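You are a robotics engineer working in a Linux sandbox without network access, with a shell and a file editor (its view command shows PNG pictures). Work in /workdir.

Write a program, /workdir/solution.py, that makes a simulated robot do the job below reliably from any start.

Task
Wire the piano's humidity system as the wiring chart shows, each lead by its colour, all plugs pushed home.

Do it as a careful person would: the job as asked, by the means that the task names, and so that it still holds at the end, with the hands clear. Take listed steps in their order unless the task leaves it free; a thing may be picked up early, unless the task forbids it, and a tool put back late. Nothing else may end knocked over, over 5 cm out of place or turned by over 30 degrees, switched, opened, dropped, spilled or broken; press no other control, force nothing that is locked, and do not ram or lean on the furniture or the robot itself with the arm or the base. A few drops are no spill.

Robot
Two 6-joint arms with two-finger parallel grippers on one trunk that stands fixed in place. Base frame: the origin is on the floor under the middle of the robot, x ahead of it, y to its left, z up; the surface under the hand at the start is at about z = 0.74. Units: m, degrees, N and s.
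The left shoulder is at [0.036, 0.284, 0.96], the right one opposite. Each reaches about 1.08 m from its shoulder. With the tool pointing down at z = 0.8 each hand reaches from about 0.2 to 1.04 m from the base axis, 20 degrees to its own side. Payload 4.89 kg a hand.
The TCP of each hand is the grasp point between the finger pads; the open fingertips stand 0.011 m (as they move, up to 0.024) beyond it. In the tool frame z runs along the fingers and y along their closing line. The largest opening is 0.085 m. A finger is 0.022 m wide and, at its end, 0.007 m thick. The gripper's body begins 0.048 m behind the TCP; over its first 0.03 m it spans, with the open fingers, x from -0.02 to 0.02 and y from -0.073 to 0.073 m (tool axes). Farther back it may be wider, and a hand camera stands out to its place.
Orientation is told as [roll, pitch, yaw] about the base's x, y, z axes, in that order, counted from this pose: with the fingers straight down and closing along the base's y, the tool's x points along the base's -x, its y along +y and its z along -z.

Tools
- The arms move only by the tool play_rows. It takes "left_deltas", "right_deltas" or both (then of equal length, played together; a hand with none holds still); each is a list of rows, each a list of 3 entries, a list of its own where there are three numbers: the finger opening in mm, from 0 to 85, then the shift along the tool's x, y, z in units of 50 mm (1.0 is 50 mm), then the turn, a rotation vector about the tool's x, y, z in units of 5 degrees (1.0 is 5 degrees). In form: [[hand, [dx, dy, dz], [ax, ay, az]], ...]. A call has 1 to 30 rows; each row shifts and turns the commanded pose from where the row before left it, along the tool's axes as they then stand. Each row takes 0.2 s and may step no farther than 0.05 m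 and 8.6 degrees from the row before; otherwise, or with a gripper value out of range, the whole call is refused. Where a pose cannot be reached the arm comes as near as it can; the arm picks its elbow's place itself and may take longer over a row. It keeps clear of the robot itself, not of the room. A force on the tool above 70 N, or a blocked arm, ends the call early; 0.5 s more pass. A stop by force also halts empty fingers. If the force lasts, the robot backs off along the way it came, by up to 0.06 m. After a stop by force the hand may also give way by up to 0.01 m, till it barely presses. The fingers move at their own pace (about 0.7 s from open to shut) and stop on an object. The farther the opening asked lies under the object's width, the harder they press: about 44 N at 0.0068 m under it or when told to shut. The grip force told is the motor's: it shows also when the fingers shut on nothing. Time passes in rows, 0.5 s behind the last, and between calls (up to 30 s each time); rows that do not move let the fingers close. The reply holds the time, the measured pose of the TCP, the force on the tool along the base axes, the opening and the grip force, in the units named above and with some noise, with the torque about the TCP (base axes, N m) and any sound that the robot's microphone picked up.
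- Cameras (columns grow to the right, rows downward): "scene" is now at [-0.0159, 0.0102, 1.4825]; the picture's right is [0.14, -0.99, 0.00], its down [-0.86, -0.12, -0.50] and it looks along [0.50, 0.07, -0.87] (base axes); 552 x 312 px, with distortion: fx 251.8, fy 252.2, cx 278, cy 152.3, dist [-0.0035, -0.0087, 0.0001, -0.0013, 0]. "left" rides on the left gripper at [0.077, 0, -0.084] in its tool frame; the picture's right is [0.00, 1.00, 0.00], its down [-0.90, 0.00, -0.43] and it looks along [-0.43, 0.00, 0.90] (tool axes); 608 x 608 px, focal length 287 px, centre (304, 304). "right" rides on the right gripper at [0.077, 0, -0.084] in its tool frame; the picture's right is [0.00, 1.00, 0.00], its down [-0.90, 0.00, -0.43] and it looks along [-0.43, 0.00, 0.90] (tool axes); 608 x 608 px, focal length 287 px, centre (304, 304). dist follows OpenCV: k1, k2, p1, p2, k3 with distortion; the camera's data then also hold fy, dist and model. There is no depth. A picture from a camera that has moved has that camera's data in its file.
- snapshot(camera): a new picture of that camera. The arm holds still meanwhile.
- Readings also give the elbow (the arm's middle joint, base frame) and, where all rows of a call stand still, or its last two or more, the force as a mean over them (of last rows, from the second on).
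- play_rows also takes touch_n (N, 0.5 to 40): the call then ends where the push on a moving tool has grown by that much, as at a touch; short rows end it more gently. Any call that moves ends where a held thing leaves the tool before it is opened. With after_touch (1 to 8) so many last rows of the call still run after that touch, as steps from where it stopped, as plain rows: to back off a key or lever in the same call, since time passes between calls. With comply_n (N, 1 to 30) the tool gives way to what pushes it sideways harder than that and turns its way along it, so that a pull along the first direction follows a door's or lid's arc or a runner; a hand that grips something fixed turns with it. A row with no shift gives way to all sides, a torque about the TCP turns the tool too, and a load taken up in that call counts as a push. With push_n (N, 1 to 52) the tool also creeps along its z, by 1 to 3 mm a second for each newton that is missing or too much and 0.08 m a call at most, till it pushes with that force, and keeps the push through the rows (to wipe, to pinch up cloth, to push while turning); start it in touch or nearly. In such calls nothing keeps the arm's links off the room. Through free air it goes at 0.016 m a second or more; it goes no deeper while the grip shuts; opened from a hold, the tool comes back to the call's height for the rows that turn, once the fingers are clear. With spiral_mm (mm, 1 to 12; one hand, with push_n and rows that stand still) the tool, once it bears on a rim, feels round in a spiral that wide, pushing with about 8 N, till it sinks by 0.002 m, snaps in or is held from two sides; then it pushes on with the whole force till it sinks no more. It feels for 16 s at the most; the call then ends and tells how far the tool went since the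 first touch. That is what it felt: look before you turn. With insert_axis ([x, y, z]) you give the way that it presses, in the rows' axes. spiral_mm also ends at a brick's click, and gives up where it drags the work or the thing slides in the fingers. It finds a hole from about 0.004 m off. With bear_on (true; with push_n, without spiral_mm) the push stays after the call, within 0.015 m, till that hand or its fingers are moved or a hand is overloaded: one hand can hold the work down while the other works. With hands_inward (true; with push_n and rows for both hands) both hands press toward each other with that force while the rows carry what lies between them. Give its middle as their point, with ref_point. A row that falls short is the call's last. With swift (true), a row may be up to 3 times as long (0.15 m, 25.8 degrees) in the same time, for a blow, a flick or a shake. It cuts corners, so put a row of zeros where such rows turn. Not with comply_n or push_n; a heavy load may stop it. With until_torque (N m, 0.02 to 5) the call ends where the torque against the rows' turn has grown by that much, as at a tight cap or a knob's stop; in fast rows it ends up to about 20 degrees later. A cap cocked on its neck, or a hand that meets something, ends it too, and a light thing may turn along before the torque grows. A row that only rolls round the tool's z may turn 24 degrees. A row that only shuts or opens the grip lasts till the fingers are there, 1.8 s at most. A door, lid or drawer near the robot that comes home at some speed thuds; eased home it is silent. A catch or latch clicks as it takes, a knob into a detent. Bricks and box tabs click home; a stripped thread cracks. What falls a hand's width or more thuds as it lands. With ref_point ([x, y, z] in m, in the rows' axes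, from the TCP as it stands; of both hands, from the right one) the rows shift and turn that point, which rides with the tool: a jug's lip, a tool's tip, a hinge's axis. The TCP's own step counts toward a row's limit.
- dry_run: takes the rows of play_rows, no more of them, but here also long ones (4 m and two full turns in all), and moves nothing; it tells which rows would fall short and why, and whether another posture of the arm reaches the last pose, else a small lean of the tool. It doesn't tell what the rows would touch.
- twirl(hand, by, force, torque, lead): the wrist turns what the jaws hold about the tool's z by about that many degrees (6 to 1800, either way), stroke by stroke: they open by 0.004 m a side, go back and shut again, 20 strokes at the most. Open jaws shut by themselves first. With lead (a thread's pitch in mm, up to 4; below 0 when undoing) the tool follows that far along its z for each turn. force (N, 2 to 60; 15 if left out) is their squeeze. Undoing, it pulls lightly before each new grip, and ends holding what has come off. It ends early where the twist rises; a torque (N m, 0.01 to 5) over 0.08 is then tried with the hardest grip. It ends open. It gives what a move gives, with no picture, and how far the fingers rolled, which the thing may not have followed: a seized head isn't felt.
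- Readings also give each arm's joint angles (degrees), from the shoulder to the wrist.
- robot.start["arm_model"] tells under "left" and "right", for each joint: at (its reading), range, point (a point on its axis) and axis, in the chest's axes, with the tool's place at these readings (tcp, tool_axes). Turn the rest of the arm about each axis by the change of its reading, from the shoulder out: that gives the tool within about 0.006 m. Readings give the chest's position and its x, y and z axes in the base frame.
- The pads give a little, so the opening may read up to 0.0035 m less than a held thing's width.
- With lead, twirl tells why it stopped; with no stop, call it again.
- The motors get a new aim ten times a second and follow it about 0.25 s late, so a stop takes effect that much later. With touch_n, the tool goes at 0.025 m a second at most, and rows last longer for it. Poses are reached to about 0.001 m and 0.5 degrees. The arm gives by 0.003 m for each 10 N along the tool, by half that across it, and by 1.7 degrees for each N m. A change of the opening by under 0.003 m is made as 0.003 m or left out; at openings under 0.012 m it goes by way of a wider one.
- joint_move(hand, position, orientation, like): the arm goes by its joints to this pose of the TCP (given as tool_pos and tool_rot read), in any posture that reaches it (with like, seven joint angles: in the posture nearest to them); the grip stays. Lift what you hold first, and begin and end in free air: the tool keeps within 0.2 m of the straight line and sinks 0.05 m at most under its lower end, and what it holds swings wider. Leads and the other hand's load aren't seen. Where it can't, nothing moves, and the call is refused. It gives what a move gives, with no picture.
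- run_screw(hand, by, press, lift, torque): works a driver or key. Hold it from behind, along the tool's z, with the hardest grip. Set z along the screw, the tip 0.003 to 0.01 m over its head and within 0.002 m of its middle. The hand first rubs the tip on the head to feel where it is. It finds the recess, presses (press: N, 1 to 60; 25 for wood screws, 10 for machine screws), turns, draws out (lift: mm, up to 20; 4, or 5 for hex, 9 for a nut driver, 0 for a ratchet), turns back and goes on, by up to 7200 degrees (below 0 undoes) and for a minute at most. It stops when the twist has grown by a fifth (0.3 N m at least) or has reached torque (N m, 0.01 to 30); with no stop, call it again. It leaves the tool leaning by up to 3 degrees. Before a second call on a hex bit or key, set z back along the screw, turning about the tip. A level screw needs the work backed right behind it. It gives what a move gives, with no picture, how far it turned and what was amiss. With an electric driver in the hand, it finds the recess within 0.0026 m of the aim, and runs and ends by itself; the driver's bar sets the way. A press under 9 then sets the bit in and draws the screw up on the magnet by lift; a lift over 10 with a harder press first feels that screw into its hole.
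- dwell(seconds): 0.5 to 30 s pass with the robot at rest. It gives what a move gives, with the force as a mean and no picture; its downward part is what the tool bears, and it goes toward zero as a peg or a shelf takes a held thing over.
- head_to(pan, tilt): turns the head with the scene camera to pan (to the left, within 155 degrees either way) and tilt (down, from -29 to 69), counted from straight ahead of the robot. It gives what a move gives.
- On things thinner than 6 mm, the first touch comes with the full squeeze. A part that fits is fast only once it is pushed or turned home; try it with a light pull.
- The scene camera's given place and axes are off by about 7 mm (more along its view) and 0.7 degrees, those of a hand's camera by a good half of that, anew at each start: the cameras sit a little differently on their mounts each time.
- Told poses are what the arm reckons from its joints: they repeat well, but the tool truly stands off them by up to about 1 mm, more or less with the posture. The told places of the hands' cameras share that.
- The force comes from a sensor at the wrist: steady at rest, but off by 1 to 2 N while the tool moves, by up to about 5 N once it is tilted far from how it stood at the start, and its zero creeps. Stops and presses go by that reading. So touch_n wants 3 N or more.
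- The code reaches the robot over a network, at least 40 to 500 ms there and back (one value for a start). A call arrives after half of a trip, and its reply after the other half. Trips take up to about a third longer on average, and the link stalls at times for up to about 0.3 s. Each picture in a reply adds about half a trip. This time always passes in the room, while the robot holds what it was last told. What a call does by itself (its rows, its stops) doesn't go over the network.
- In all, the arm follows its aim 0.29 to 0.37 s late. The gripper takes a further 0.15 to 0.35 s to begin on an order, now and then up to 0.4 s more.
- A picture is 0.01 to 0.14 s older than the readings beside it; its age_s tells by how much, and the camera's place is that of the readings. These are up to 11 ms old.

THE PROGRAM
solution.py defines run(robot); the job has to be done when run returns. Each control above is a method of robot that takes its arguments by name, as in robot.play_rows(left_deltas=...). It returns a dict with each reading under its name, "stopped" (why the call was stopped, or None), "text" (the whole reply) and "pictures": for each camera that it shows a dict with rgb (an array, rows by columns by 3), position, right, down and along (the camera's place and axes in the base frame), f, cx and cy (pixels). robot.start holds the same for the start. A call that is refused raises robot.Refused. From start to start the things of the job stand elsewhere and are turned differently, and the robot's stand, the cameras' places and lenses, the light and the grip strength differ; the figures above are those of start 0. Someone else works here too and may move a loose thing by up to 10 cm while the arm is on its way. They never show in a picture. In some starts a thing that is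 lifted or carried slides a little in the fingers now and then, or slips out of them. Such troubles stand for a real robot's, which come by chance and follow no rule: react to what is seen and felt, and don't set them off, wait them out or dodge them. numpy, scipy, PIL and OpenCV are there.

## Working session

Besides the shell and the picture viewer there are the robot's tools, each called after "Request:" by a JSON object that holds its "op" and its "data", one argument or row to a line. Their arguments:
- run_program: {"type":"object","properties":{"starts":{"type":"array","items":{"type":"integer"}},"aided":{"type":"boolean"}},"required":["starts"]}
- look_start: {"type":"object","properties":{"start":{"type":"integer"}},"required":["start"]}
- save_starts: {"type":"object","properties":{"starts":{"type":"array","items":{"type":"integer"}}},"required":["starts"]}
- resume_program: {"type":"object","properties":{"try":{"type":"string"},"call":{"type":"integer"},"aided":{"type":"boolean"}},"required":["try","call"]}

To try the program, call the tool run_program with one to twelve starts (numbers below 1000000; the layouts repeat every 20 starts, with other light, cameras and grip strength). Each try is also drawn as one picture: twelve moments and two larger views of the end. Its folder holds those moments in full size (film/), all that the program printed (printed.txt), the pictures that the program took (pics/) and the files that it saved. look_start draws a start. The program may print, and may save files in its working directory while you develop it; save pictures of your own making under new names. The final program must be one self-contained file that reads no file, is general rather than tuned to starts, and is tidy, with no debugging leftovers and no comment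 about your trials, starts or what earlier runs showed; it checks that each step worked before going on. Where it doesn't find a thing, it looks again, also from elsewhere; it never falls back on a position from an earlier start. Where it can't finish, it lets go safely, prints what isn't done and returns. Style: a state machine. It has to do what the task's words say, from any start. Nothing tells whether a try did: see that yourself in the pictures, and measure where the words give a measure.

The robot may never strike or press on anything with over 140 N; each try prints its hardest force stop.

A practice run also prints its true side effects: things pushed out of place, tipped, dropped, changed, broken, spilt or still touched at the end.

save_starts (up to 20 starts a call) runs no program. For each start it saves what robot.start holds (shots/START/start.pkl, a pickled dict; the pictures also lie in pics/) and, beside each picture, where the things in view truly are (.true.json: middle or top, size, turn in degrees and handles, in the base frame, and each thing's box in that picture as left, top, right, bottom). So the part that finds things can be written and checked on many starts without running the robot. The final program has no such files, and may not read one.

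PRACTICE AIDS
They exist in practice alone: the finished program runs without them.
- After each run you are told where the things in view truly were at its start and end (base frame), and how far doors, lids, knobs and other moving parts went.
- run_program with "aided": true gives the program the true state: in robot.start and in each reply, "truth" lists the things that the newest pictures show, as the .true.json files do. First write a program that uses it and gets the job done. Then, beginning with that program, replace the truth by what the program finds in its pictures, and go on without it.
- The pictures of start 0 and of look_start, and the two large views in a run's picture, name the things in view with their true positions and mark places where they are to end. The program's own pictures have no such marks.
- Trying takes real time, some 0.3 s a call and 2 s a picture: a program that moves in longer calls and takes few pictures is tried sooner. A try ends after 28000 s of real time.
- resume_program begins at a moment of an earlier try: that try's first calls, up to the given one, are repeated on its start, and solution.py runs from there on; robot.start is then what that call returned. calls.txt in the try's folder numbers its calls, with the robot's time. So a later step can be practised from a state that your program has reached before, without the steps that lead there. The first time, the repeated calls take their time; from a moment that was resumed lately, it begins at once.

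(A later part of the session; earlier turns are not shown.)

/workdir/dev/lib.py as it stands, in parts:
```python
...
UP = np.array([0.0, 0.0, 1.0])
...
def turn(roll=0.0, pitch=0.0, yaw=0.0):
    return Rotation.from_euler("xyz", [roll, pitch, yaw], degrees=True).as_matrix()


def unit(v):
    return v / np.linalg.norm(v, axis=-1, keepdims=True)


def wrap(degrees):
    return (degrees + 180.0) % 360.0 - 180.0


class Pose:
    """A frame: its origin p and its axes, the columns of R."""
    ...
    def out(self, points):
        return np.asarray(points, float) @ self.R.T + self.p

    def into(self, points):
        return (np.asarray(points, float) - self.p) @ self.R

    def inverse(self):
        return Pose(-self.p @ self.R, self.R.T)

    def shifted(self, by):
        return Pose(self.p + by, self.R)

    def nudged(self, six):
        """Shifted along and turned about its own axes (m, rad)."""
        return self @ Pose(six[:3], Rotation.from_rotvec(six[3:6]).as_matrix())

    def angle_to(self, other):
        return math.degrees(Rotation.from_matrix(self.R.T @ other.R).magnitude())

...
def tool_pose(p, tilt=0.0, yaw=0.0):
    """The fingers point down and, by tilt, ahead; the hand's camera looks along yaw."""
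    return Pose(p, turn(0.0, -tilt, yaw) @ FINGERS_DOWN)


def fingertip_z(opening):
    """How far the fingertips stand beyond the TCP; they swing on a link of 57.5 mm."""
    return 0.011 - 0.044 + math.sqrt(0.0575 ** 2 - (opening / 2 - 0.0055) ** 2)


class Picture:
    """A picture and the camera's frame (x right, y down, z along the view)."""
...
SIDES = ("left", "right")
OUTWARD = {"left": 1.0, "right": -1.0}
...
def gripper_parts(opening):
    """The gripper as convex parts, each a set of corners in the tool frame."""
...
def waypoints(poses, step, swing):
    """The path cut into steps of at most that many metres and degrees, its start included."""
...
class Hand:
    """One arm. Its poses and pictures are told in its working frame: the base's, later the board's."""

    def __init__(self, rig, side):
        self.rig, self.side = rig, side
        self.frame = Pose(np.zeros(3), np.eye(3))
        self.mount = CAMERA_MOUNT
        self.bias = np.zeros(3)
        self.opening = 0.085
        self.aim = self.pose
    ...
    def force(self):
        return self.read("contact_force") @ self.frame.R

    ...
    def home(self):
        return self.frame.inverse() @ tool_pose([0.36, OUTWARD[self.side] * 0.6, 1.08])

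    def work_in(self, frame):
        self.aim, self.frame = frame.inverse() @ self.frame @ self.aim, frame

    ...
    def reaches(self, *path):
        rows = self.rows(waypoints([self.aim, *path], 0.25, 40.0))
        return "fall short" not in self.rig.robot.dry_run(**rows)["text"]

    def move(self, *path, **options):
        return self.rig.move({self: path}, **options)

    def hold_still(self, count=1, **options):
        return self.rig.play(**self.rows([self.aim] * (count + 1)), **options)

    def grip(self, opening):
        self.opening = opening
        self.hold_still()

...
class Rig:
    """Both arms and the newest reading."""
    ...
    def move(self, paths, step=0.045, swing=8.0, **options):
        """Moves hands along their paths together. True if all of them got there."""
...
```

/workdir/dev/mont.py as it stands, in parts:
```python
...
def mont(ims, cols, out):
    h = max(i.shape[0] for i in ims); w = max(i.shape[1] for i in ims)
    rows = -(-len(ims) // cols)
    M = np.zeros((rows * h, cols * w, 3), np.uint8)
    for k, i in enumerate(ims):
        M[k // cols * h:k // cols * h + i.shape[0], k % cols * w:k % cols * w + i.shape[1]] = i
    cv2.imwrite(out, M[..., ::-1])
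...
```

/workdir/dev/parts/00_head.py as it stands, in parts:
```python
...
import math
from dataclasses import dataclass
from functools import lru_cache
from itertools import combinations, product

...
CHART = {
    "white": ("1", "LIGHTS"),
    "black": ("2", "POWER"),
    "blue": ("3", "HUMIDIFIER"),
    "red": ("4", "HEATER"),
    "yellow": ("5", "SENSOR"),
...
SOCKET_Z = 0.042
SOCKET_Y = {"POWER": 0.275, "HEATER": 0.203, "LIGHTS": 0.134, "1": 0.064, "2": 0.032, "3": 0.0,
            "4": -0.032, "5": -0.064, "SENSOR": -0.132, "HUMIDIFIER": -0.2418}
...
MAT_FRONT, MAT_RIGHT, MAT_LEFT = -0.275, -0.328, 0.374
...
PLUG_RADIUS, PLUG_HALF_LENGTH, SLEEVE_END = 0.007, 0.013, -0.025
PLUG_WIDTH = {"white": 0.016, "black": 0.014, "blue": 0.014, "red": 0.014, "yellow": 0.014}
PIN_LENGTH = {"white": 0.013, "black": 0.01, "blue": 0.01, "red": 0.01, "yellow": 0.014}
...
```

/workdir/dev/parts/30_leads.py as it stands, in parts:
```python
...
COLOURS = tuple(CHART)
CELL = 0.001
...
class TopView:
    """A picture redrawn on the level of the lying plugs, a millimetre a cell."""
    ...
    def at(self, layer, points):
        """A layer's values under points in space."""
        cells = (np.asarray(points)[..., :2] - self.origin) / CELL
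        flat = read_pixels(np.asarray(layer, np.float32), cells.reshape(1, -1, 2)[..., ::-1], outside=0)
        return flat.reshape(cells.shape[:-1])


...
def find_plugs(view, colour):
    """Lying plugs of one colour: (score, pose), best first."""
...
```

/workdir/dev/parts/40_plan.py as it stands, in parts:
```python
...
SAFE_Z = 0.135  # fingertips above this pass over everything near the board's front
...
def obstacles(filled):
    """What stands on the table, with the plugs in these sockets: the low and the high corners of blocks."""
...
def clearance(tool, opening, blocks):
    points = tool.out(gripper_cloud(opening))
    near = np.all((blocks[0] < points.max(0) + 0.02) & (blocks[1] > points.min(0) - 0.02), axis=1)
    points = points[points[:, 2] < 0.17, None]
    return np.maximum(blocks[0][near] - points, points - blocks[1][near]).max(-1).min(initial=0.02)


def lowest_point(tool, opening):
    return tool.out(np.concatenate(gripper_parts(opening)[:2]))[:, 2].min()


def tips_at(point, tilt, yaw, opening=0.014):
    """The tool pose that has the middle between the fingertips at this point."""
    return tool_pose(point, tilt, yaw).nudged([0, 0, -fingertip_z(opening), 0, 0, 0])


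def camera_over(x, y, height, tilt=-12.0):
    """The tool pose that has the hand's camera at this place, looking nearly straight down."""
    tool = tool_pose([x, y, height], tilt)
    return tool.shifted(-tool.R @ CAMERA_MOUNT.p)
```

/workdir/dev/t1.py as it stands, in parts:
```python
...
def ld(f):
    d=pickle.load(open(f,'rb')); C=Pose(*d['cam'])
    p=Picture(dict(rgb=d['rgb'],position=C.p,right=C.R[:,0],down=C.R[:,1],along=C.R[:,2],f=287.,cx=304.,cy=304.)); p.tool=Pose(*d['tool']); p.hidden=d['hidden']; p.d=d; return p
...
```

```bash
cd /workdir && cat >> dev/parts/30_leads.py <<'EOF'


def trace_cord(view, colour, start, length):
    """Follows a cord backward from a pose on it, under other cords too. Poses 5 mm apart, facing the start."""
    layer = np.maximum(view.like[colour], 0.35 * np.max(list(view.like.values()), axis=0))
    bends, ahead = np.arange(-42, 43, 6), np.linspace(0.003, 0.016, 14)[:, None]
    trace = [start]
    while len(trace) * 0.005 < length:
        turned = [trace[-1] @ Pose(np.zeros(3), turn(yaw=bend)) for bend in bends]
        scores = view.at(layer, [pose.p - ahead * pose.R[:, 0] for pose in turned]).mean(1)
        scores = cv2.blur(scores[None], (3, 1))[0] - 0.001 * abs(bends)
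        if scores.max() < 0.2:
            break
        trace.append(turned[scores.argmax()].nudged([-0.005, 0, 0, 0, 0, 0]))
    return trace[1:]
EOF
cat > dev/parts/45_grasp.py <<'EOF'


# ---------------------------------------------------------------- choosing a grasp
@dataclass
class Grasp:
    """By the "body" a plug can be pushed home. By its "ends" or its "cord" it can only be moved."""
    kind: str
    tool: Pose
    opening: float
    cost: float


def grid(xs, ys, z=0.0):
    return np.array(list(product(xs, ys, [z])))


class Surroundings:
    """What lies round a loose plug, and the grasps that this leaves."""

    def __init__(self, view, colour, plug, blocks):
        self.view, self.colour, self.blocks = view, colour, blocks
        x, y = np.indices(view.seen.shape) * CELL + view.origin[:, None, None]
        along, across, _ = np.moveaxis(level(plug).into(np.stack([x, y, np.zeros_like(x)], -1)), -1, 0)
        body = (abs(along) < PLUG_HALF_LENGTH + 0.002) & (abs(across) < PLUG_WIDTH[colour] / 2 + 0.0025)
        tail = (along < 0) & (along > -0.04) & (abs(across) < 0.0065)
        pin = (along > 0) & (along < PLUG_HALF_LENGTH + PIN_LENGTH[colour] + 0.003) & (
            abs(across) < (0.009 if colour == "white" else 0.005))
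        self.foreign = np.max([layer for other, layer in view.like.items() if other != colour], axis=0) * ~pin
        self.cords = np.maximum(self.foreign, view.like[colour]) * ~(body | tail | pin)
        self.plugs = cv2.dilate((cv2.erode(self.cords, np.ones((8, 8))) > 0.5).astype(np.uint8), np.ones((9, 9)))
        self.covered = self.foreign[(abs(along) < 0.011) & (abs(across) < 0.005)].sum() > 15

    def under_fingers(self, layer, tool, inner, opening):
        """The share of a layer in the two strips that the fingertips sweep as they close."""
        ys = np.linspace(inner, opening / 2 + 0.008, 8)
        strips = grid(np.linspace(-0.012, 0.012, 13), [*ys, *-ys], fingertip_z(opening))
        return float(self.view.at(layer, tool.out(strips)).mean())

    def by_body(self, plug):
        for tilt, roll, opening in product((9, 18, 27), (0, 7, -7), (0.026, 0.022)):
            tool = plug @ Pose([-0.003, 0, 0], turn(roll=roll)) @ tips_at([0, 0, -0.0033], tilt, 0)
            cords = self.under_fingers(self.cords, tool, 0.009, opening) > 0.02
            rise = max(0.0, (0.004 if cords else 0.0015) - lowest_point(tool, opening))
            if rise < 0.0045 and self.under_fingers(self.plugs, tool, 0.009, opening) < 0.02:
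                cost = 0.05 * (tilt - 9) + 0.08 * abs(roll) + 100 * (0.026 - opening) + 200 * rise
                yield Grasp("body", tool.shifted(rise * UP), opening, cost)

    def by_ends(self, plug):
        for across, skew, tilt, shift in product((90, -90), (0, 12, -12, 24, -24), (12, 22, 32, 0, -12),
                                                 (0, 0.005, -0.005)):
            tool = plug @ tips_at([0, 0, 0], tilt, across + skew, 0.026).nudged([shift, 0, -0.003, 0, 0, 0])
            if lowest_point(tool, 0.026) > 0.002 and self.under_fingers(self.plugs, tool, 0.015, 0.04) < 0.03:
                cost = 2 + 0.03 * abs(skew) + 0.02 * abs(tilt - 12) + 80 * abs(shift) + 0.002 * abs(tool_yaw(tool))
                yield Grasp("ends", tool, 0.04, cost)

    def by_cord(self, plug):
        trace = trace_cord(self.view, self.colour, level(plug).nudged([SLEEVE_END, 0, 0, 0, 0, 0]), 0.17)
        for (n, spot), about, skew, tilt in product(list(enumerate(trace))[2::2], (0, 180), (0, 25, -25), (5, 20)):
            tool = tips_at(spot.p, tilt, spot.yaw + about + skew, 0.005)
            tool = tool.shifted(-lowest_point(tool, 0.005) * UP)
            crowd = self.under_fingers(self.foreign, tool, 0.002, 0.018)
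            if self.under_fingers(self.plugs, tool, 0.004, 0.018) < 0.03:
                yield Grasp("cord", tool, 0.018, 4 + 0.06 * n + 15 * crowd + 0.015 * (abs(skew) + tilt))

    def grasps(self, plug, kinds, dislike):
        """The grasps of these kinds that keep clear of all that stands, best first."""
        makers = {"body": self.by_body, "ends": self.by_ends, "cord": self.by_cord}
        options = [grasp for kind in kinds for grasp in makers[kind](plug) if abs(tool_yaw(grasp.tool)) < 130]
        options.sort(key=lambda grasp: grasp.cost + dislike[grasp.kind] + 10 * (self.covered and grasp.kind != "cord"))
        return (grasp for grasp in options if clearance(grasp.tool, grasp.opening, self.blocks) > 0.002)

    def free_spots(self, plug, grasp, anchor, nearest_x):
        """Where to lay the plug so that it can be taken by its body, best first."""
        plug, options = level(plug), []
        room = grid(np.linspace(-0.026, 0.03, 15), np.linspace(-0.024, 0.024, 17))
        unknown = 0.1 * ~self.view.seen
        yaw = plug.yaw + np.clip(np.clip(plug.yaw, -95, 95) - plug.yaw, -45, 45)
        for x, y, _ in grid(np.arange(-0.085, nearest_x, -0.01), plug.p[1] + np.arange(-0.1, 0.101, 0.01)):
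            spot = Pose([x, y, PLUG_RADIUS], turn(yaw=yaw))
            way = spot.p - plug.p
            backward = -way @ plug.R[:, 0]
            if not MAT_RIGHT + 0.035 < y < MAT_LEFT - 0.04 or not 0.03 < np.linalg.norm(way) < 0.16:
                continue
            if grasp.kind == "cord" and backward < 0.035:
                continue
            if anchor is not None and np.linalg.norm(spot.p - anchor) > max(0.33, np.linalg.norm(plug.p - anchor)):
                continue
            crowd = self.view.at(self.cords + 3 * self.plugs + unknown, spot.out(room)).mean()
            options.append((10 * crowd + 6 * np.linalg.norm(way) + 4 * abs(backward), spot))
        return [spot for _, spot in sorted(options, key=lambda option: option[0])]
EOF
cat >> dev/parts/40_plan.py <<'EOF'


def tool_yaw(tool):
    return wrap(math.degrees(math.atan2(tool.R[1, 1], tool.R[0, 1])) - 90)


def level(pose):
    return Pose(pose.p, turn(yaw=pose.yaw))


def above(tool):
    """The pose straight over this one with the fingers at a safe height."""
    return tool.shifted(max(0.0, SAFE_Z - lowest_point(tool, 0.026)) * UP)


def seated(name, gap=0.0):
    """The pose of a plug in line with a socket, with that gap between its body and the front."""
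    return Pose([-PLUG_HALF_LENGTH - gap, SOCKET_Y[name], SOCKET_Z], np.eye(3))
EOF
cat > dev/parts/50_job.py <<'EOF'


# ---------------------------------------------------------------- the state machine
class State(Enum):
    FIND_BOARD, CALIBRATE, SURVEY, INSPECT, REACH, SHIFT, CARRY, INSERT, PUT_BACK, LET_GO, VERIFY, FINISH = range(12)


ORIGIN = Pose(np.zeros(3), np.eye(3))
MOST_ROUNDS = 60
CALIBRATION_VIEWS = ((-0.05, 0.09, 0.13, 15, -20), (-0.07, 0.0, 0.11, 10, 0), (-0.05, -0.09, 0.13, 15, 20))


class Job:
    """Each state is the method of the same name; it returns the next state."""

    def __init__(self, robot):
        self.robot, self.rig = robot, Rig(robot)
        self.hand = None                # the hand at work; the other one waits at home
        self.board = None               # in the base frame, roughly
        self.filled = set()             # sockets with their plug pushed home
        self.rounds = 0
        self.failures = Counter()       # by (colour, kind of grasp)
        self.colour = self.socket = self.plug = None
        self.close_up = self.around = self.grasp = self.held = None

    def run(self):
        state = State.FIND_BOARD
        while state is not None:
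            try:
                state = getattr(self, state.name.lower())()
            except self.robot.Refused as refusal:
                print(f"A move was refused: {refusal}")
                state = None if state is State.FINISH else State.FINISH

    # ---- helpers
    def use(self, side, goal):
        """Brings that hand to a pose high over the table, and the other one home."""
        hand = self.rig.hands[side]
        if self.hand not in (None, hand):
            self.hand.move(above(self.hand.aim), self.hand.home)
        self.hand = hand
        return hand.move(above(hand.aim), goal)

    def free_sockets(self, colour):
        return [name for name in CHART[colour] if name not in self.filled]

    def anchor(self):
        """Where the cord leaves the lead's other plug, if that one is home."""
        return next((seated(name).out([SLEEVE_END, 0, 0]) for name in CHART[self.colour] if name in self.filled), None)

    def fail(self, next_state=State.LET_GO):
        self.failures[self.colour, self.grasp.kind if self.grasp else "look"] += 1
        return next_state

    # ---- states
    def find_board(self):
        self.rig.move({hand: [hand.home] for hand in self.rig.hands.values()})
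        for pan in (None, 0, 20, -20):
            if pan is not None:
                self.robot.head_to(pan=pan, tilt=55)
            picture = Picture(self.robot.snapshot(camera="scene")["pictures"]["scene"])
            for yaws in ([0.0], np.arange(-20, 21, 4)):
                self.board, match = find_board(picture, np.arange(0.45, 0.75, 0.01), yaws, (-0.4, 0.4), 0.005)
                if match > 0.7:
                    return State.CALIBRATE
        print("The humidity system's board was not found.")
        return State.FINISH

    def calibrate(self):
        for side, hand in self.rig.hands.items():
            for back in (0.0, 0.02, -0.015):
                self.use(side, self.board @ tool_pose([-0.1 - back, 0, 0.2], 20))
                pictures = [hand.look()]
                x, y, _ = self.board.p @ self.board.R
                board, _ = find_board(pictures[0], self.board.p[0] + np.arange(-0.05, 0.05, 0.003), [self.board.yaw],
                                      (y - 0.05, y + 0.05), 0.003)
                for x, y, z, tilt, yaw in CALIBRATION_VIEWS:
                    hand.move(board @ tool_pose([x - back, y, z], tilt, yaw))
                    pictures.append(hand.look())
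                result = calibrate(pictures, hand.width, board)
                if result:
                    break
            else:
                print(f"The {side} hand's camera could not make out the sockets.")
                return State.FINISH
            hand.mount, self.board = result
            hand.work_in(self.board)
            hand.opening = 0.026
        return State.SURVEY

    def survey(self):
        self.rounds += 1
        wanted = [colour for colour in COLOURS if self.free_sockets(colour)]
        if not wanted:
            return State.VERIFY
        if self.rounds > MOST_ROUNDS:
            return State.FINISH
        for x, y, height in ((-0.16, 0.025, 0.43), (-0.15, 0.2, 0.32), (-0.15, -0.16, 0.32)):
            self.use(self.hand.side, camera_over(x, y, height))
            view = TopView(self.hand.look())
            found = {colour: [plug for score, plug in find_plugs(view, colour) if score > 0.6]
                     [:len(self.free_sockets(colour))] for colour in wanted}
            found = {colour: plugs for colour, plugs in found.items() if plugs}
            if found:
                break
        else:
            print("No loose plug was found.")
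            return State.FINISH

        def urgency(colour):
            trouble = sum(count for (own, _), count in self.failures.items() if own == colour)
            return np.mean([plug.p[0] for plug in found[colour]]) + 0.3 * (colour == self.colour) - 0.08 * trouble

        self.colour = max(found, key=urgency)
        self.plug, self.socket = min(product(found[self.colour], self.free_sockets(self.colour)),
                                     key=lambda pair: abs(pair[0].p[1] - SOCKET_Y[pair[1]]))
        return State.INSPECT

    def inspect(self):
        self.grasp = None
        for side in sorted(SIDES, key=lambda side: -OUTWARD[side] * self.board.out(self.plug.p)[1]):
            if not self.use(side, camera_over(min(self.plug.p[0] - 0.01, -0.06), self.plug.p[1], 0.26)):
                continue
            hand = self.hand
            self.close_up = hand.look()
            view = TopView(self.close_up)
            near = [plug for _, plug in find_plugs(view, self.colour) if np.linalg.norm(plug.p - self.plug.p) < 0.03]
            if not near:
                break
            self.plug, fit = fit_plug([self.close_up], self.colour, near[0], (0.004, 0.004, 0.0005, 1, 8))
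            if fit < 0.5:
                break
            self.around = Surroundings(view, self.colour, self.plug, obstacles(self.filled))
            self.grasp = self.choose_grasp(("body", "ends", "cord"))
            if self.grasp:
                return State.REACH
        return self.fail(State.SURVEY)

    def choose_grasp(self, kinds):
        dislike = {kind: 1.5 * self.failures[self.colour, kind] for kind in kinds}
        for grasp in islice(self.around.grasps(self.plug, kinds, dislike), 25):
            path = [above(grasp.tool), grasp.tool]
            if grasp.kind == "body":
                at_socket = seated(self.socket) @ self.plug.inverse() @ grasp.tool
                path += [above(grasp.tool), above(at_socket), at_socket]
            if self.hand.reaches(*path):
                return grasp
        return None

    def reach(self):
        hand, grasp = self.hand, self.grasp
        hand.opening = grasp.opening
        if not hand.move(above(grasp.tool), grasp.tool.shifted(0.022 * UP)):
            return self.fail()
        picture = hand.look()
        if grasp.kind != "cord":
            self.plug, fit = fit_plug([self.close_up, picture], self.colour, self.plug, (0.003, 0.003, 0.004, 8, 5))
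            if fit < 0.55:
                return self.fail()
            grasp = self.choose_grasp([grasp.kind])
            if grasp is None:
                return self.fail()
            self.grasp, hand.opening = grasp, grasp.opening
        hand.move(grasp.tool.shifted(0.012 * UP), grasp.tool, step=0.004, swing=2.0, touch_n=6)
        if np.linalg.norm(hand.pose.p - grasp.tool.p) > (0.003 if grasp.kind == "body" else 0.004):
            return self.fail()
        hand.grip(0.0)
        if grasp.kind == "cord":
            return State.SHIFT
        expected = PLUG_WIDTH[self.colour] if grasp.kind == "body" else 2 * PLUG_HALF_LENGTH
        if abs(hand.width - expected) > (0.0012 if grasp.kind == "body" else 0.003):
            return self.fail()
        return State.CARRY if grasp.kind == "body" else State.SHIFT

    def shift(self):
        """Moves a plug that can't be taken by its body to a place where it can."""
        hand, start = self.hand, self.hand.aim
        lift = (0.008 if self.grasp.kind == "cord" else 0.022) * UP
        nearest_x = max(MAT_FRONT + 0.04, 0.33 - self.board.p[0])
        for spot in self.around.free_spots(self.plug, self.grasp, self.anchor(), nearest_x)[:40:4]:
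            goal = spot.shifted((self.plug.p[2] - PLUG_RADIUS + 0.001) * UP) @ level(self.plug).inverse() @ start
            path = [start.shifted(lift), goal.shifted(lift), goal]
            if all(clearance(pose, self.grasp.opening, self.around.blocks) > 0.001
                   for pose in waypoints(path, 0.01, 5)) and hand.reaches(*path):
                return State.LET_GO if hand.move(*path, step=0.005, touch_n=10) else self.fail()
        return self.fail()

    def carry(self):
        hand, tool = self.hand, self.hand.aim
        axis = unit(self.plug.R[:, 0] @ tool.R * (1, 0, 1))
        self.held = Pose(tool.into(self.plug.p) * (1, 0, 1), np.stack([axis, [0, 1, 0], np.cross(axis, [0, 1, 0])], 1))
        stage = seated(self.socket, 0.08) @ self.held.inverse()
        guard = {"step": 0.025} if self.anchor() is None else {"step": 0.02, "touch_n": 10}
        back = -0.01 * self.plug.R[:, 0]
        if not hand.move(tool.shifted(0.075 * UP + back), stage.shifted(0.04 * UP), stage, **guard):
            return self.fail(State.PUT_BACK)
        picture = hand.look()
        plug, fit = fit_plug([picture], self.colour, picture.tool @ self.held, (0.002, 0.0007, 0.002, 3, 1))
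        slid = self.held.inverse() @ picture.tool.inverse() @ plug
        if fit < 0.5 or np.linalg.norm(slid.p) > 0.0035 or slid.angle_to(ORIGIN) > 8:
            return self.fail(State.PUT_BACK)
        self.held = self.held @ slid
        return State.INSERT

    def insert(self):
        hand, pin = self.hand, PIN_LENGTH[self.colour]
        for _ in range(2):
            hand.move(seated(self.socket, 0.028) @ self.held.inverse(), step=0.015)
            hole = find_socket(hand.look(), ORIGIN, self.socket)
            error = np.zeros(3) if hole is None else hole - (0, SOCKET_Y[self.socket], SOCKET_Z)
            hand.move(seated(self.socket, pin + 0.003).shifted(error) @ self.held.inverse(), step=0.006)
            reply = hand.hold_still(5, push_n=30, spiral_mm=6, insert_axis=hand.aim.R[0].tolist())
            hand.aim = hand.pose
            gap = -(hand.aim @ self.held).p[0] - PLUG_HALF_LENGTH
            if "snap" in reply["text"] and gap < 0.004:
                self.filled.add(self.socket)
                self.failures = Counter({key: n for key, n in self.failures.items() if key[0] != self.colour})
                return State.LET_GO
            if hand.width < 0.005:
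                return self.fail()
            hand.move(hand.aim.shifted([-0.016, 0, 0]), step=0.005)
        return self.fail(State.PUT_BACK)

    def put_back(self):
        """Lays the plug down where it was taken, to take it anew."""
        hand = self.hand
        if hand.width > 0.005:
            start = hand.aim.shifted([min(0.0, -0.09 - hand.aim.p[0]), 0, 0])
            goal = self.grasp.tool.shifted(0.004 * UP)
            hand.move(start, start.shifted([0, 0, goal.p[2] + 0.07 - start.p[2]]), goal.shifted(0.07 * UP), goal,
                      step=0.02, touch_n=10)
        return State.LET_GO

    def let_go(self):
        hand = self.hand
        if hand.opening == 0.0:
            hand.grip(min(max(hand.width + 0.008, 0.018), 0.04))
        hand.move(above(hand.aim), step=0.025)
        hand.opening = 0.026
        return State.SURVEY

    def verify(self):
        return State.FINISH

    def finish(self):
        if self.hand:
            self.let_go()
            self.hand.move(self.hand.home)
        for colour in COLOURS:
            for name in self.free_sockets(colour):
                print(f"Not done: the {colour} lead is not plugged into {name}.")
        return None


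def run(robot):
    Job(robot).run()
EOF
sed -i 's/^from dataclasses import dataclass/from collections import Counter\nfrom dataclasses import dataclass\nfrom enum import Enum/; s/^from itertools import combinations, product/from itertools import combinations, islice, product/' dev/parts/00_head.py
cat > dev/x_dbg.py <<'EOF'


# ======== development hooks
import pickle, time, sys, traceback
DBG = {'n': 0, 'state': ''}
def extra(r):
    keys = ('clock', 'left_', 'right_', 'chest', 'head')
    return [l for l in r['text'].split('\n') if not l.startswith(keys) and 'joints allow' not in l]
def fmt(P):
    return '(%.1f %.1f %.1f y%.0f p%.1f)' % (*(P.p * 1000), P.yaw, -math.degrees(math.asin(P.R[2, 0])))
_look = Hand.look
def look(self):
    p = _look(self); J = DBG['job']; DBG['n'] += 1
    name = '%03d_%s_%s' % (DBG['n'], DBG['state'], J.colour)
    pk = lambda P: P and (P.p, P.R)
    pickle.dump(dict(rgb=p.rgb.astype(np.uint8), tool=pk(p.tool), cam=pk(p.camera), hidden=p.hidden, board=pk(self.frame), colour=J.colour, socket=J.socket,
                     plug=pk(J.plug), held=pk(J.held), filled=set(J.filled), side=self.side, truth=DBG.get('truth')), open(name + '.pkl', 'wb'))
    return p
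Hand.look = look
_fit = fit_plug
def fit_plug(pictures, colour, guess, *a, **k):
    P, q = _fit(pictures, colour, guess, *a, **k)
    d = guess.inverse() @ P
    print('   fit #%d' % DBG['n'], fmt(P), 'q%.2f' % q, 'd', fmt(d))
    return P, q
_sock = find_socket
def find_socket(picture, board, name, *a):
    r = _sock(picture, board, name, *a)
    if DBG['state'] == 'insert': print('   socket', None if r is None else ((r - (0, SOCKET_Y[name], SOCKET_Z)) * 1000).round(1))
    return r
_play = Rig.play
def play(self, **k):
    r = _play(self, **k); e = extra(r); DBG['calls'] += 0
    J = DBG['job']
    if e or 'push_n' in k: print('   !', r['clock'], e, J.hand and (J.hand.force.round(1), J.hand.width))
    if 'push_n' in k and J.held: print('   plug at', fmt(J.hand.pose @ J.held), 'socket y', SOCKET_Y[J.socket] * 1000)
    return r
Rig.play = play
class Spy:
    def __init__(s, robot): s.r = robot; s.start = robot.start; s.Refused = robot.Refused
    def __getattr__(s, name):
        def call(**k):
            DBG['calls'] += 1
            r = getattr(s.r, name)(**k)
            if name == 'snapshot': DBG['truth'] = r.get('truth')
            return r
        return call
def wrap_state(name):
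    f = getattr(Job, name)
    def g(self):
        DBG['state'] = name; DBG['job'] = self
        t0 = time.process_time()
        nxt = f(self); h = self.hand
        info = ''
        if name == 'survey' and self.plug: info = '%s -> %s %s' % (self.colour, self.socket, fmt(self.plug))
        if name in ('inspect', 'reach') and self.grasp: info = '%s %s op%.0f cost %.2f cov %s low %.1f' % (h.side, self.grasp.kind, self.grasp.opening * 1000, self.grasp.cost, self.around.covered, lowest_point(self.grasp.tool, self.grasp.opening) * 1000)
        if name == 'reach': info += ' w%.1f off %s F %s' % (h.width * 1000, ((h.pose.p - self.grasp.tool.p) * 1000).round(1), h.force.round(1))
        if name in ('shift', 'carry'): info += ' w%.1f F %s at %s' % (h.width * 1000, h.force.round(1), (h.pose.p * 1000).round())
        print('[%.0fs c%d #%d] %s => %s %s (cpu %.1f)' % (self.rig.reading['clock'], DBG['calls'], DBG['n'], name, nxt and nxt.name, info, time.process_time() - t0))
        return nxt
    setattr(Job, name, g)
for _s in State: wrap_state(_s.name.lower())
_fail = Job.fail
def fail(self, *a):
    print('   FAIL in', DBG['state'], 'line', sys._getframe(1).f_lineno, self.colour, self.grasp and self.grasp.kind); DBG['fails'].append('%s:%s:%s' % (DBG['state'], self.colour, self.grasp and self.grasp.kind))
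    return _fail(self, *a)
Job.fail = fail
def run(robot):
    import io, contextlib
    DBG['calls'] = 0; DBG['fails'] = []
    with open('log.txt', 'w', buffering=1) as f, contextlib.redirect_stdout(f):
        J = Job(Spy(robot)); DBG['job'] = J
        try: J.run()
        except Exception: traceback.print_exc(file=f); DBG['fails'].append('CRASH')
    print('filled', len(J.filled), 'rounds', J.rounds, 'fails', DBG['fails'])
EOF
dev/build.sh dev/x_dbg.py && cat > dev/t10.py <<'EOF'
import sys,glob,time,os; sys.path.insert(0,'dev')
from t1 import *
outs=[]
for s in map(int,sys.argv[1:]):
    for side in SIDES:
      for c in COLOURS:
        a=ld(f'runs/011_start{s}/{c}_{side}_a.pkl')
        T=Pose(*a.d['true']); t0=time.time(); v=TopView(a)
        sc,P0=min(find_plugs(v,c),key=lambda f:np.linalg.norm(f[1].p-T.p))
        P,q1=fit_plug([a],c,P0,(0.004,0.004,0.0005,1,8))
        S=Surroundings(v,c,P,obstacles([]))
        g=next(S.grasps(P,('body','ends','cord'),Counter()),None)
        im=np.clip(v.rgb,0,255).astype(np.uint8).copy(); im[S.cords>0.5]=(0,160,160); im[S.plugs>0]=(160,0,160)
        px=lambda p:tuple(np.round((p[:2]-v.origin)/CELL)[::-1].astype(int))
        for t in trace_cord(v,c,level(P).nudged([SLEEVE_END,0,0,0,0,0]),0.17): cv2.circle(im,px(t.p),0,(255,255,255),-1)
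        line=''
        if g:
            for part in gripper_parts(g.opening)[:2]:
                q=g.tool.out(part); q=q[np.argsort(q[:,2])[:4]]
                cv2.polylines(im,[cv2.convexHull(np.array([px(x) for x in q]))],True,(0,255,0))
            tilt=math.degrees(math.acos(-g.tool.R[2,2]))
            line='%s cost %.2f op %.0f tilt %.0f yaw %.0f low %.1f'%(g.kind,g.cost,g.opening*1000,tilt,tool_yaw(g.tool),lowest_point(g.tool,g.opening)*1000)
            if g.kind!='body':
                sp=S.free_spots(P,g,None,-0.22)[0]; cv2.arrowedLine(im,px(sp.p),px(sp.out([0.02,0,0])),(255,128,0),2)
        print(s,side,c,(P.p[:2]*1000).round(),S.covered,line,'%.1fs'%(time.time()-t0))
        im=np.pad(im,((90,90),(90,90),(0,0))); i,j=px(P.p+[-0.02,0,0])[::-1]
        outs.append(im[max(i,0):i+180,j:j+180][::-1,::-1])
mont(outs,10,'v/m.png')
EOF
python3 dev/t10.py 6 13 14 16 17 7
```

```text
6 left white [-251.  212.] False body cost 0.00 op 26 tilt 9 yaw 91 low 2.4 0.3s
6 left black [-85. 306.] False body cost 0.00 op 26 tilt 9 yaw 96 low 2.4 0.4s
6 left blue [-178.  293.] False body cost 0.00 op 26 tilt 9 yaw 92 low 2.4 0.3s
6 left red [-37. 175.] False ends cost 2.00 op 40 tilt 12 yaw 1 low 8.9 0.4s
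6 left yellow [-20. 179.] False ends cost 2.94 op 40 tilt 22 yaw 8 low 6.9 0.5s
6 right white [-238. -218.] False body cost 0.00 op 26 tilt 9 yaw -88 low 2.4 0.3s
6 right black [ -51. -122.] False ends cost 2.01 op 40 tilt 12 yaw 5 low 9.0 0.4s
6 right blue [-162. -137.] False body cost 0.00 op 26 tilt 9 yaw -88 low 2.4 0.3s
6 right red [ -42. -255.] False ends cost 2.00 op 40 tilt 12 yaw -2 low 8.9 0.3s
6 right yellow [ -72. -244.] False body cost 0.00 op 26 tilt 9 yaw -90 low 2.4 0.3s
13 left white [-220.  160.] False body cost 0.32 op 26 tilt 9 yaw 89 low 4.0 0.3s
13 left black [-217.  254.] False body cost 0.00 op 26 tilt 9 yaw 93 low 2.4 0.5s
13 left blue [-149.  130.] False body cost 0.00 op 26 tilt 9 yaw 100 low 2.4 0.3s
13 left red [-114.  328.] False body cost 0.00 op 26 tilt 9 yaw 90 low 2.4 0.3s
13 left yellow [-32. 224.] False ends cost 2.01 op 40 tilt 12 yaw -6 low 8.9 0.4s
13 right white [-220. -271.] False body cost 0.00 op 26 tilt 9 yaw -89 low 2.4 0.3s
13 right black [-194. -176.] False body cost 0.00 op 26 tilt 9 yaw -87 low 2.4 0.4s
13 right blue [ -69. -292.] False body cost 0.00 op 26 tilt 9 yaw -77 low 2.4 0.3s
13 right red [-22. -81.] False ends cost 2.80 op 40 tilt 32 yaw 22 low 4.8 0.4s
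13 right yellow [ -34. -201.] False ends cost 2.03 op 40 tilt 12 yaw 17 low 8.9 0.4s
14 left white [-230.  213.] False body cost 0.00 op 26 tilt 9 yaw 88 low 2.4 0.3s
14 left black [-117.  311.] False body cost 0.00 op 26 tilt 9 yaw 72 low 2.4 0.4s
14 left blue [-23.  61.] False cord cost 4.79 op 18 tilt 5 yaw 33 low 0.0 0.5s
14 left red [-187.  290.] False body cost 0.00 op 26 tilt 9 yaw 90 low 2.4 0.3s
14 left yellow [-87. 195.] False body cost 0.00 op 26 tilt 9 yaw 96 low 2.4 0.3s
14 right white [-242. -217.] False body cost 0.00 op 26 tilt 9 yaw -91 low 2.4 0.3s
14 right black [-193. -109.] False body cost 0.32 op 26 tilt 9 yaw -87 low 4.0 0.3s
14 right blue [-194. -296.] False body cost 0.00 op 26 tilt 9 yaw -96 low 2.4 0.3s
14 right red [-110. -131.] False body cost 0.00 op 26 tilt 9 yaw -84 low 2.4 0.3s
14 right yellow [ -45. -233.] False ends cost 2.01 op 40 tilt 12 yaw 6 low 8.9 0.3s
16 left white [-256.  159.] False body cost 0.00 op 26 tilt 9 yaw 89 low 2.4 0.3s
16 left black [-139.  296.] False body cost 0.00 op 26 tilt 9 yaw 81 low 2.4 0.3s
16 left blue [-165.  185.] False body cost 0.32 op 26 tilt 9 yaw 97 low 4.0 0.4s
16 left red [-23. 311.] False ends cost 2.03 op 40 tilt 12 yaw -14 low 9.0 0.3s
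16 left yellow [-42. 172.] False ends cost 2.00 op 40 tilt 12 yaw 1 low 9.0 0.3s
16 right white [-259. -272.] False body cost 0.00 op 26 tilt 9 yaw -90 low 2.4 0.3s
16 right black [-204. -129.] False body cost 0.00 op 26 tilt 9 yaw -98 low 2.4 0.3s
16 right blue [-117. -243.] False body cost 0.00 op 26 tilt 9 yaw -83 low 2.4 0.3s
16 right red [-124. -108.] False body cost 0.31 op 26 tilt 9 yaw -101 low 4.0 0.2s
16 right yellow [ -34. -258.] False ends cost 2.00 op 40 tilt 12 yaw 1 low 9.0 0.3s
17 left white [-250.  215.] False body cost 0.00 op 26 tilt 9 yaw 89 low 2.4 0.3s
17 left black [-213.  170.] False body cost 0.00 op 26 tilt 9 yaw 93 low 2.4 0.3s
17 left blue [-16. 177.] False ends cost 2.42 op 40 tilt 32 yaw -12 low 4.8 0.3s
17 left red [-110.  139.] False body cost 0.00 op 26 tilt 9 yaw 89 low 2.4 0.3s
17 left yellow [-66. 273.] False body cost 0.00 op 26 tilt 9 yaw 86 low 2.4 0.3s
17 right white [-253. -217.] False body cost 0.00 op 26 tilt 9 yaw -90 low 2.4 0.3s
17 right black [-190. -261.] False body cost 0.00 op 26 tilt 9 yaw -87 low 2.4 0.3s
17 right blue [-129. -236.] False body cost 0.00 op 26 tilt 9 yaw -95 low 2.4 0.3s
17 right red [ -37. -283.] False ends cost 2.01 op 40 tilt 12 yaw 6 low 8.9 0.3s
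17 right yellow [-117. -141.] False body cost 0.31 op 26 tilt 9 yaw -126 low 4.0 0.3s
7 left white [-228.  166.] False body cost 0.32 op 26 tilt 9 yaw 92 low 4.0 0.3s
7 left black [-219.  247.] False body cost 0.00 op 26 tilt 9 yaw 93 low 2.4 0.3s
7 left blue [-160.  170.] False body cost 0.00 op 26 tilt 9 yaw 96 low 2.4 0.3s
7 left red [-41. 304.] False ends cost 2.00 op 40 tilt 12 yaw -2 low 8.9 0.4s
7 left yellow [-28. 185.] False ends cost 2.01 op 40 tilt 12 yaw 7 low 8.9 0.4s
7 right white [-212. -265.] False body cost 0.00 op 26 tilt 9 yaw -87 low 2.4 0.3s
7 right black [-197. -183.] False body cost 0.32 op 26 tilt 9 yaw -87 low 4.0 0.3s
7 right blue [-113. -257.] False body cost 0.00 op 26 tilt 9 yaw -84 low 2.4 0.3s
7 right red [ -38. -119.] False ends cost 2.04 op 40 tilt 12 yaw -19 low 8.9 0.6s
7 right yellow [ -58. -242.] False ends cost 2.00 op 40 tilt 12 yaw -1 low 8.9 0.3s
```

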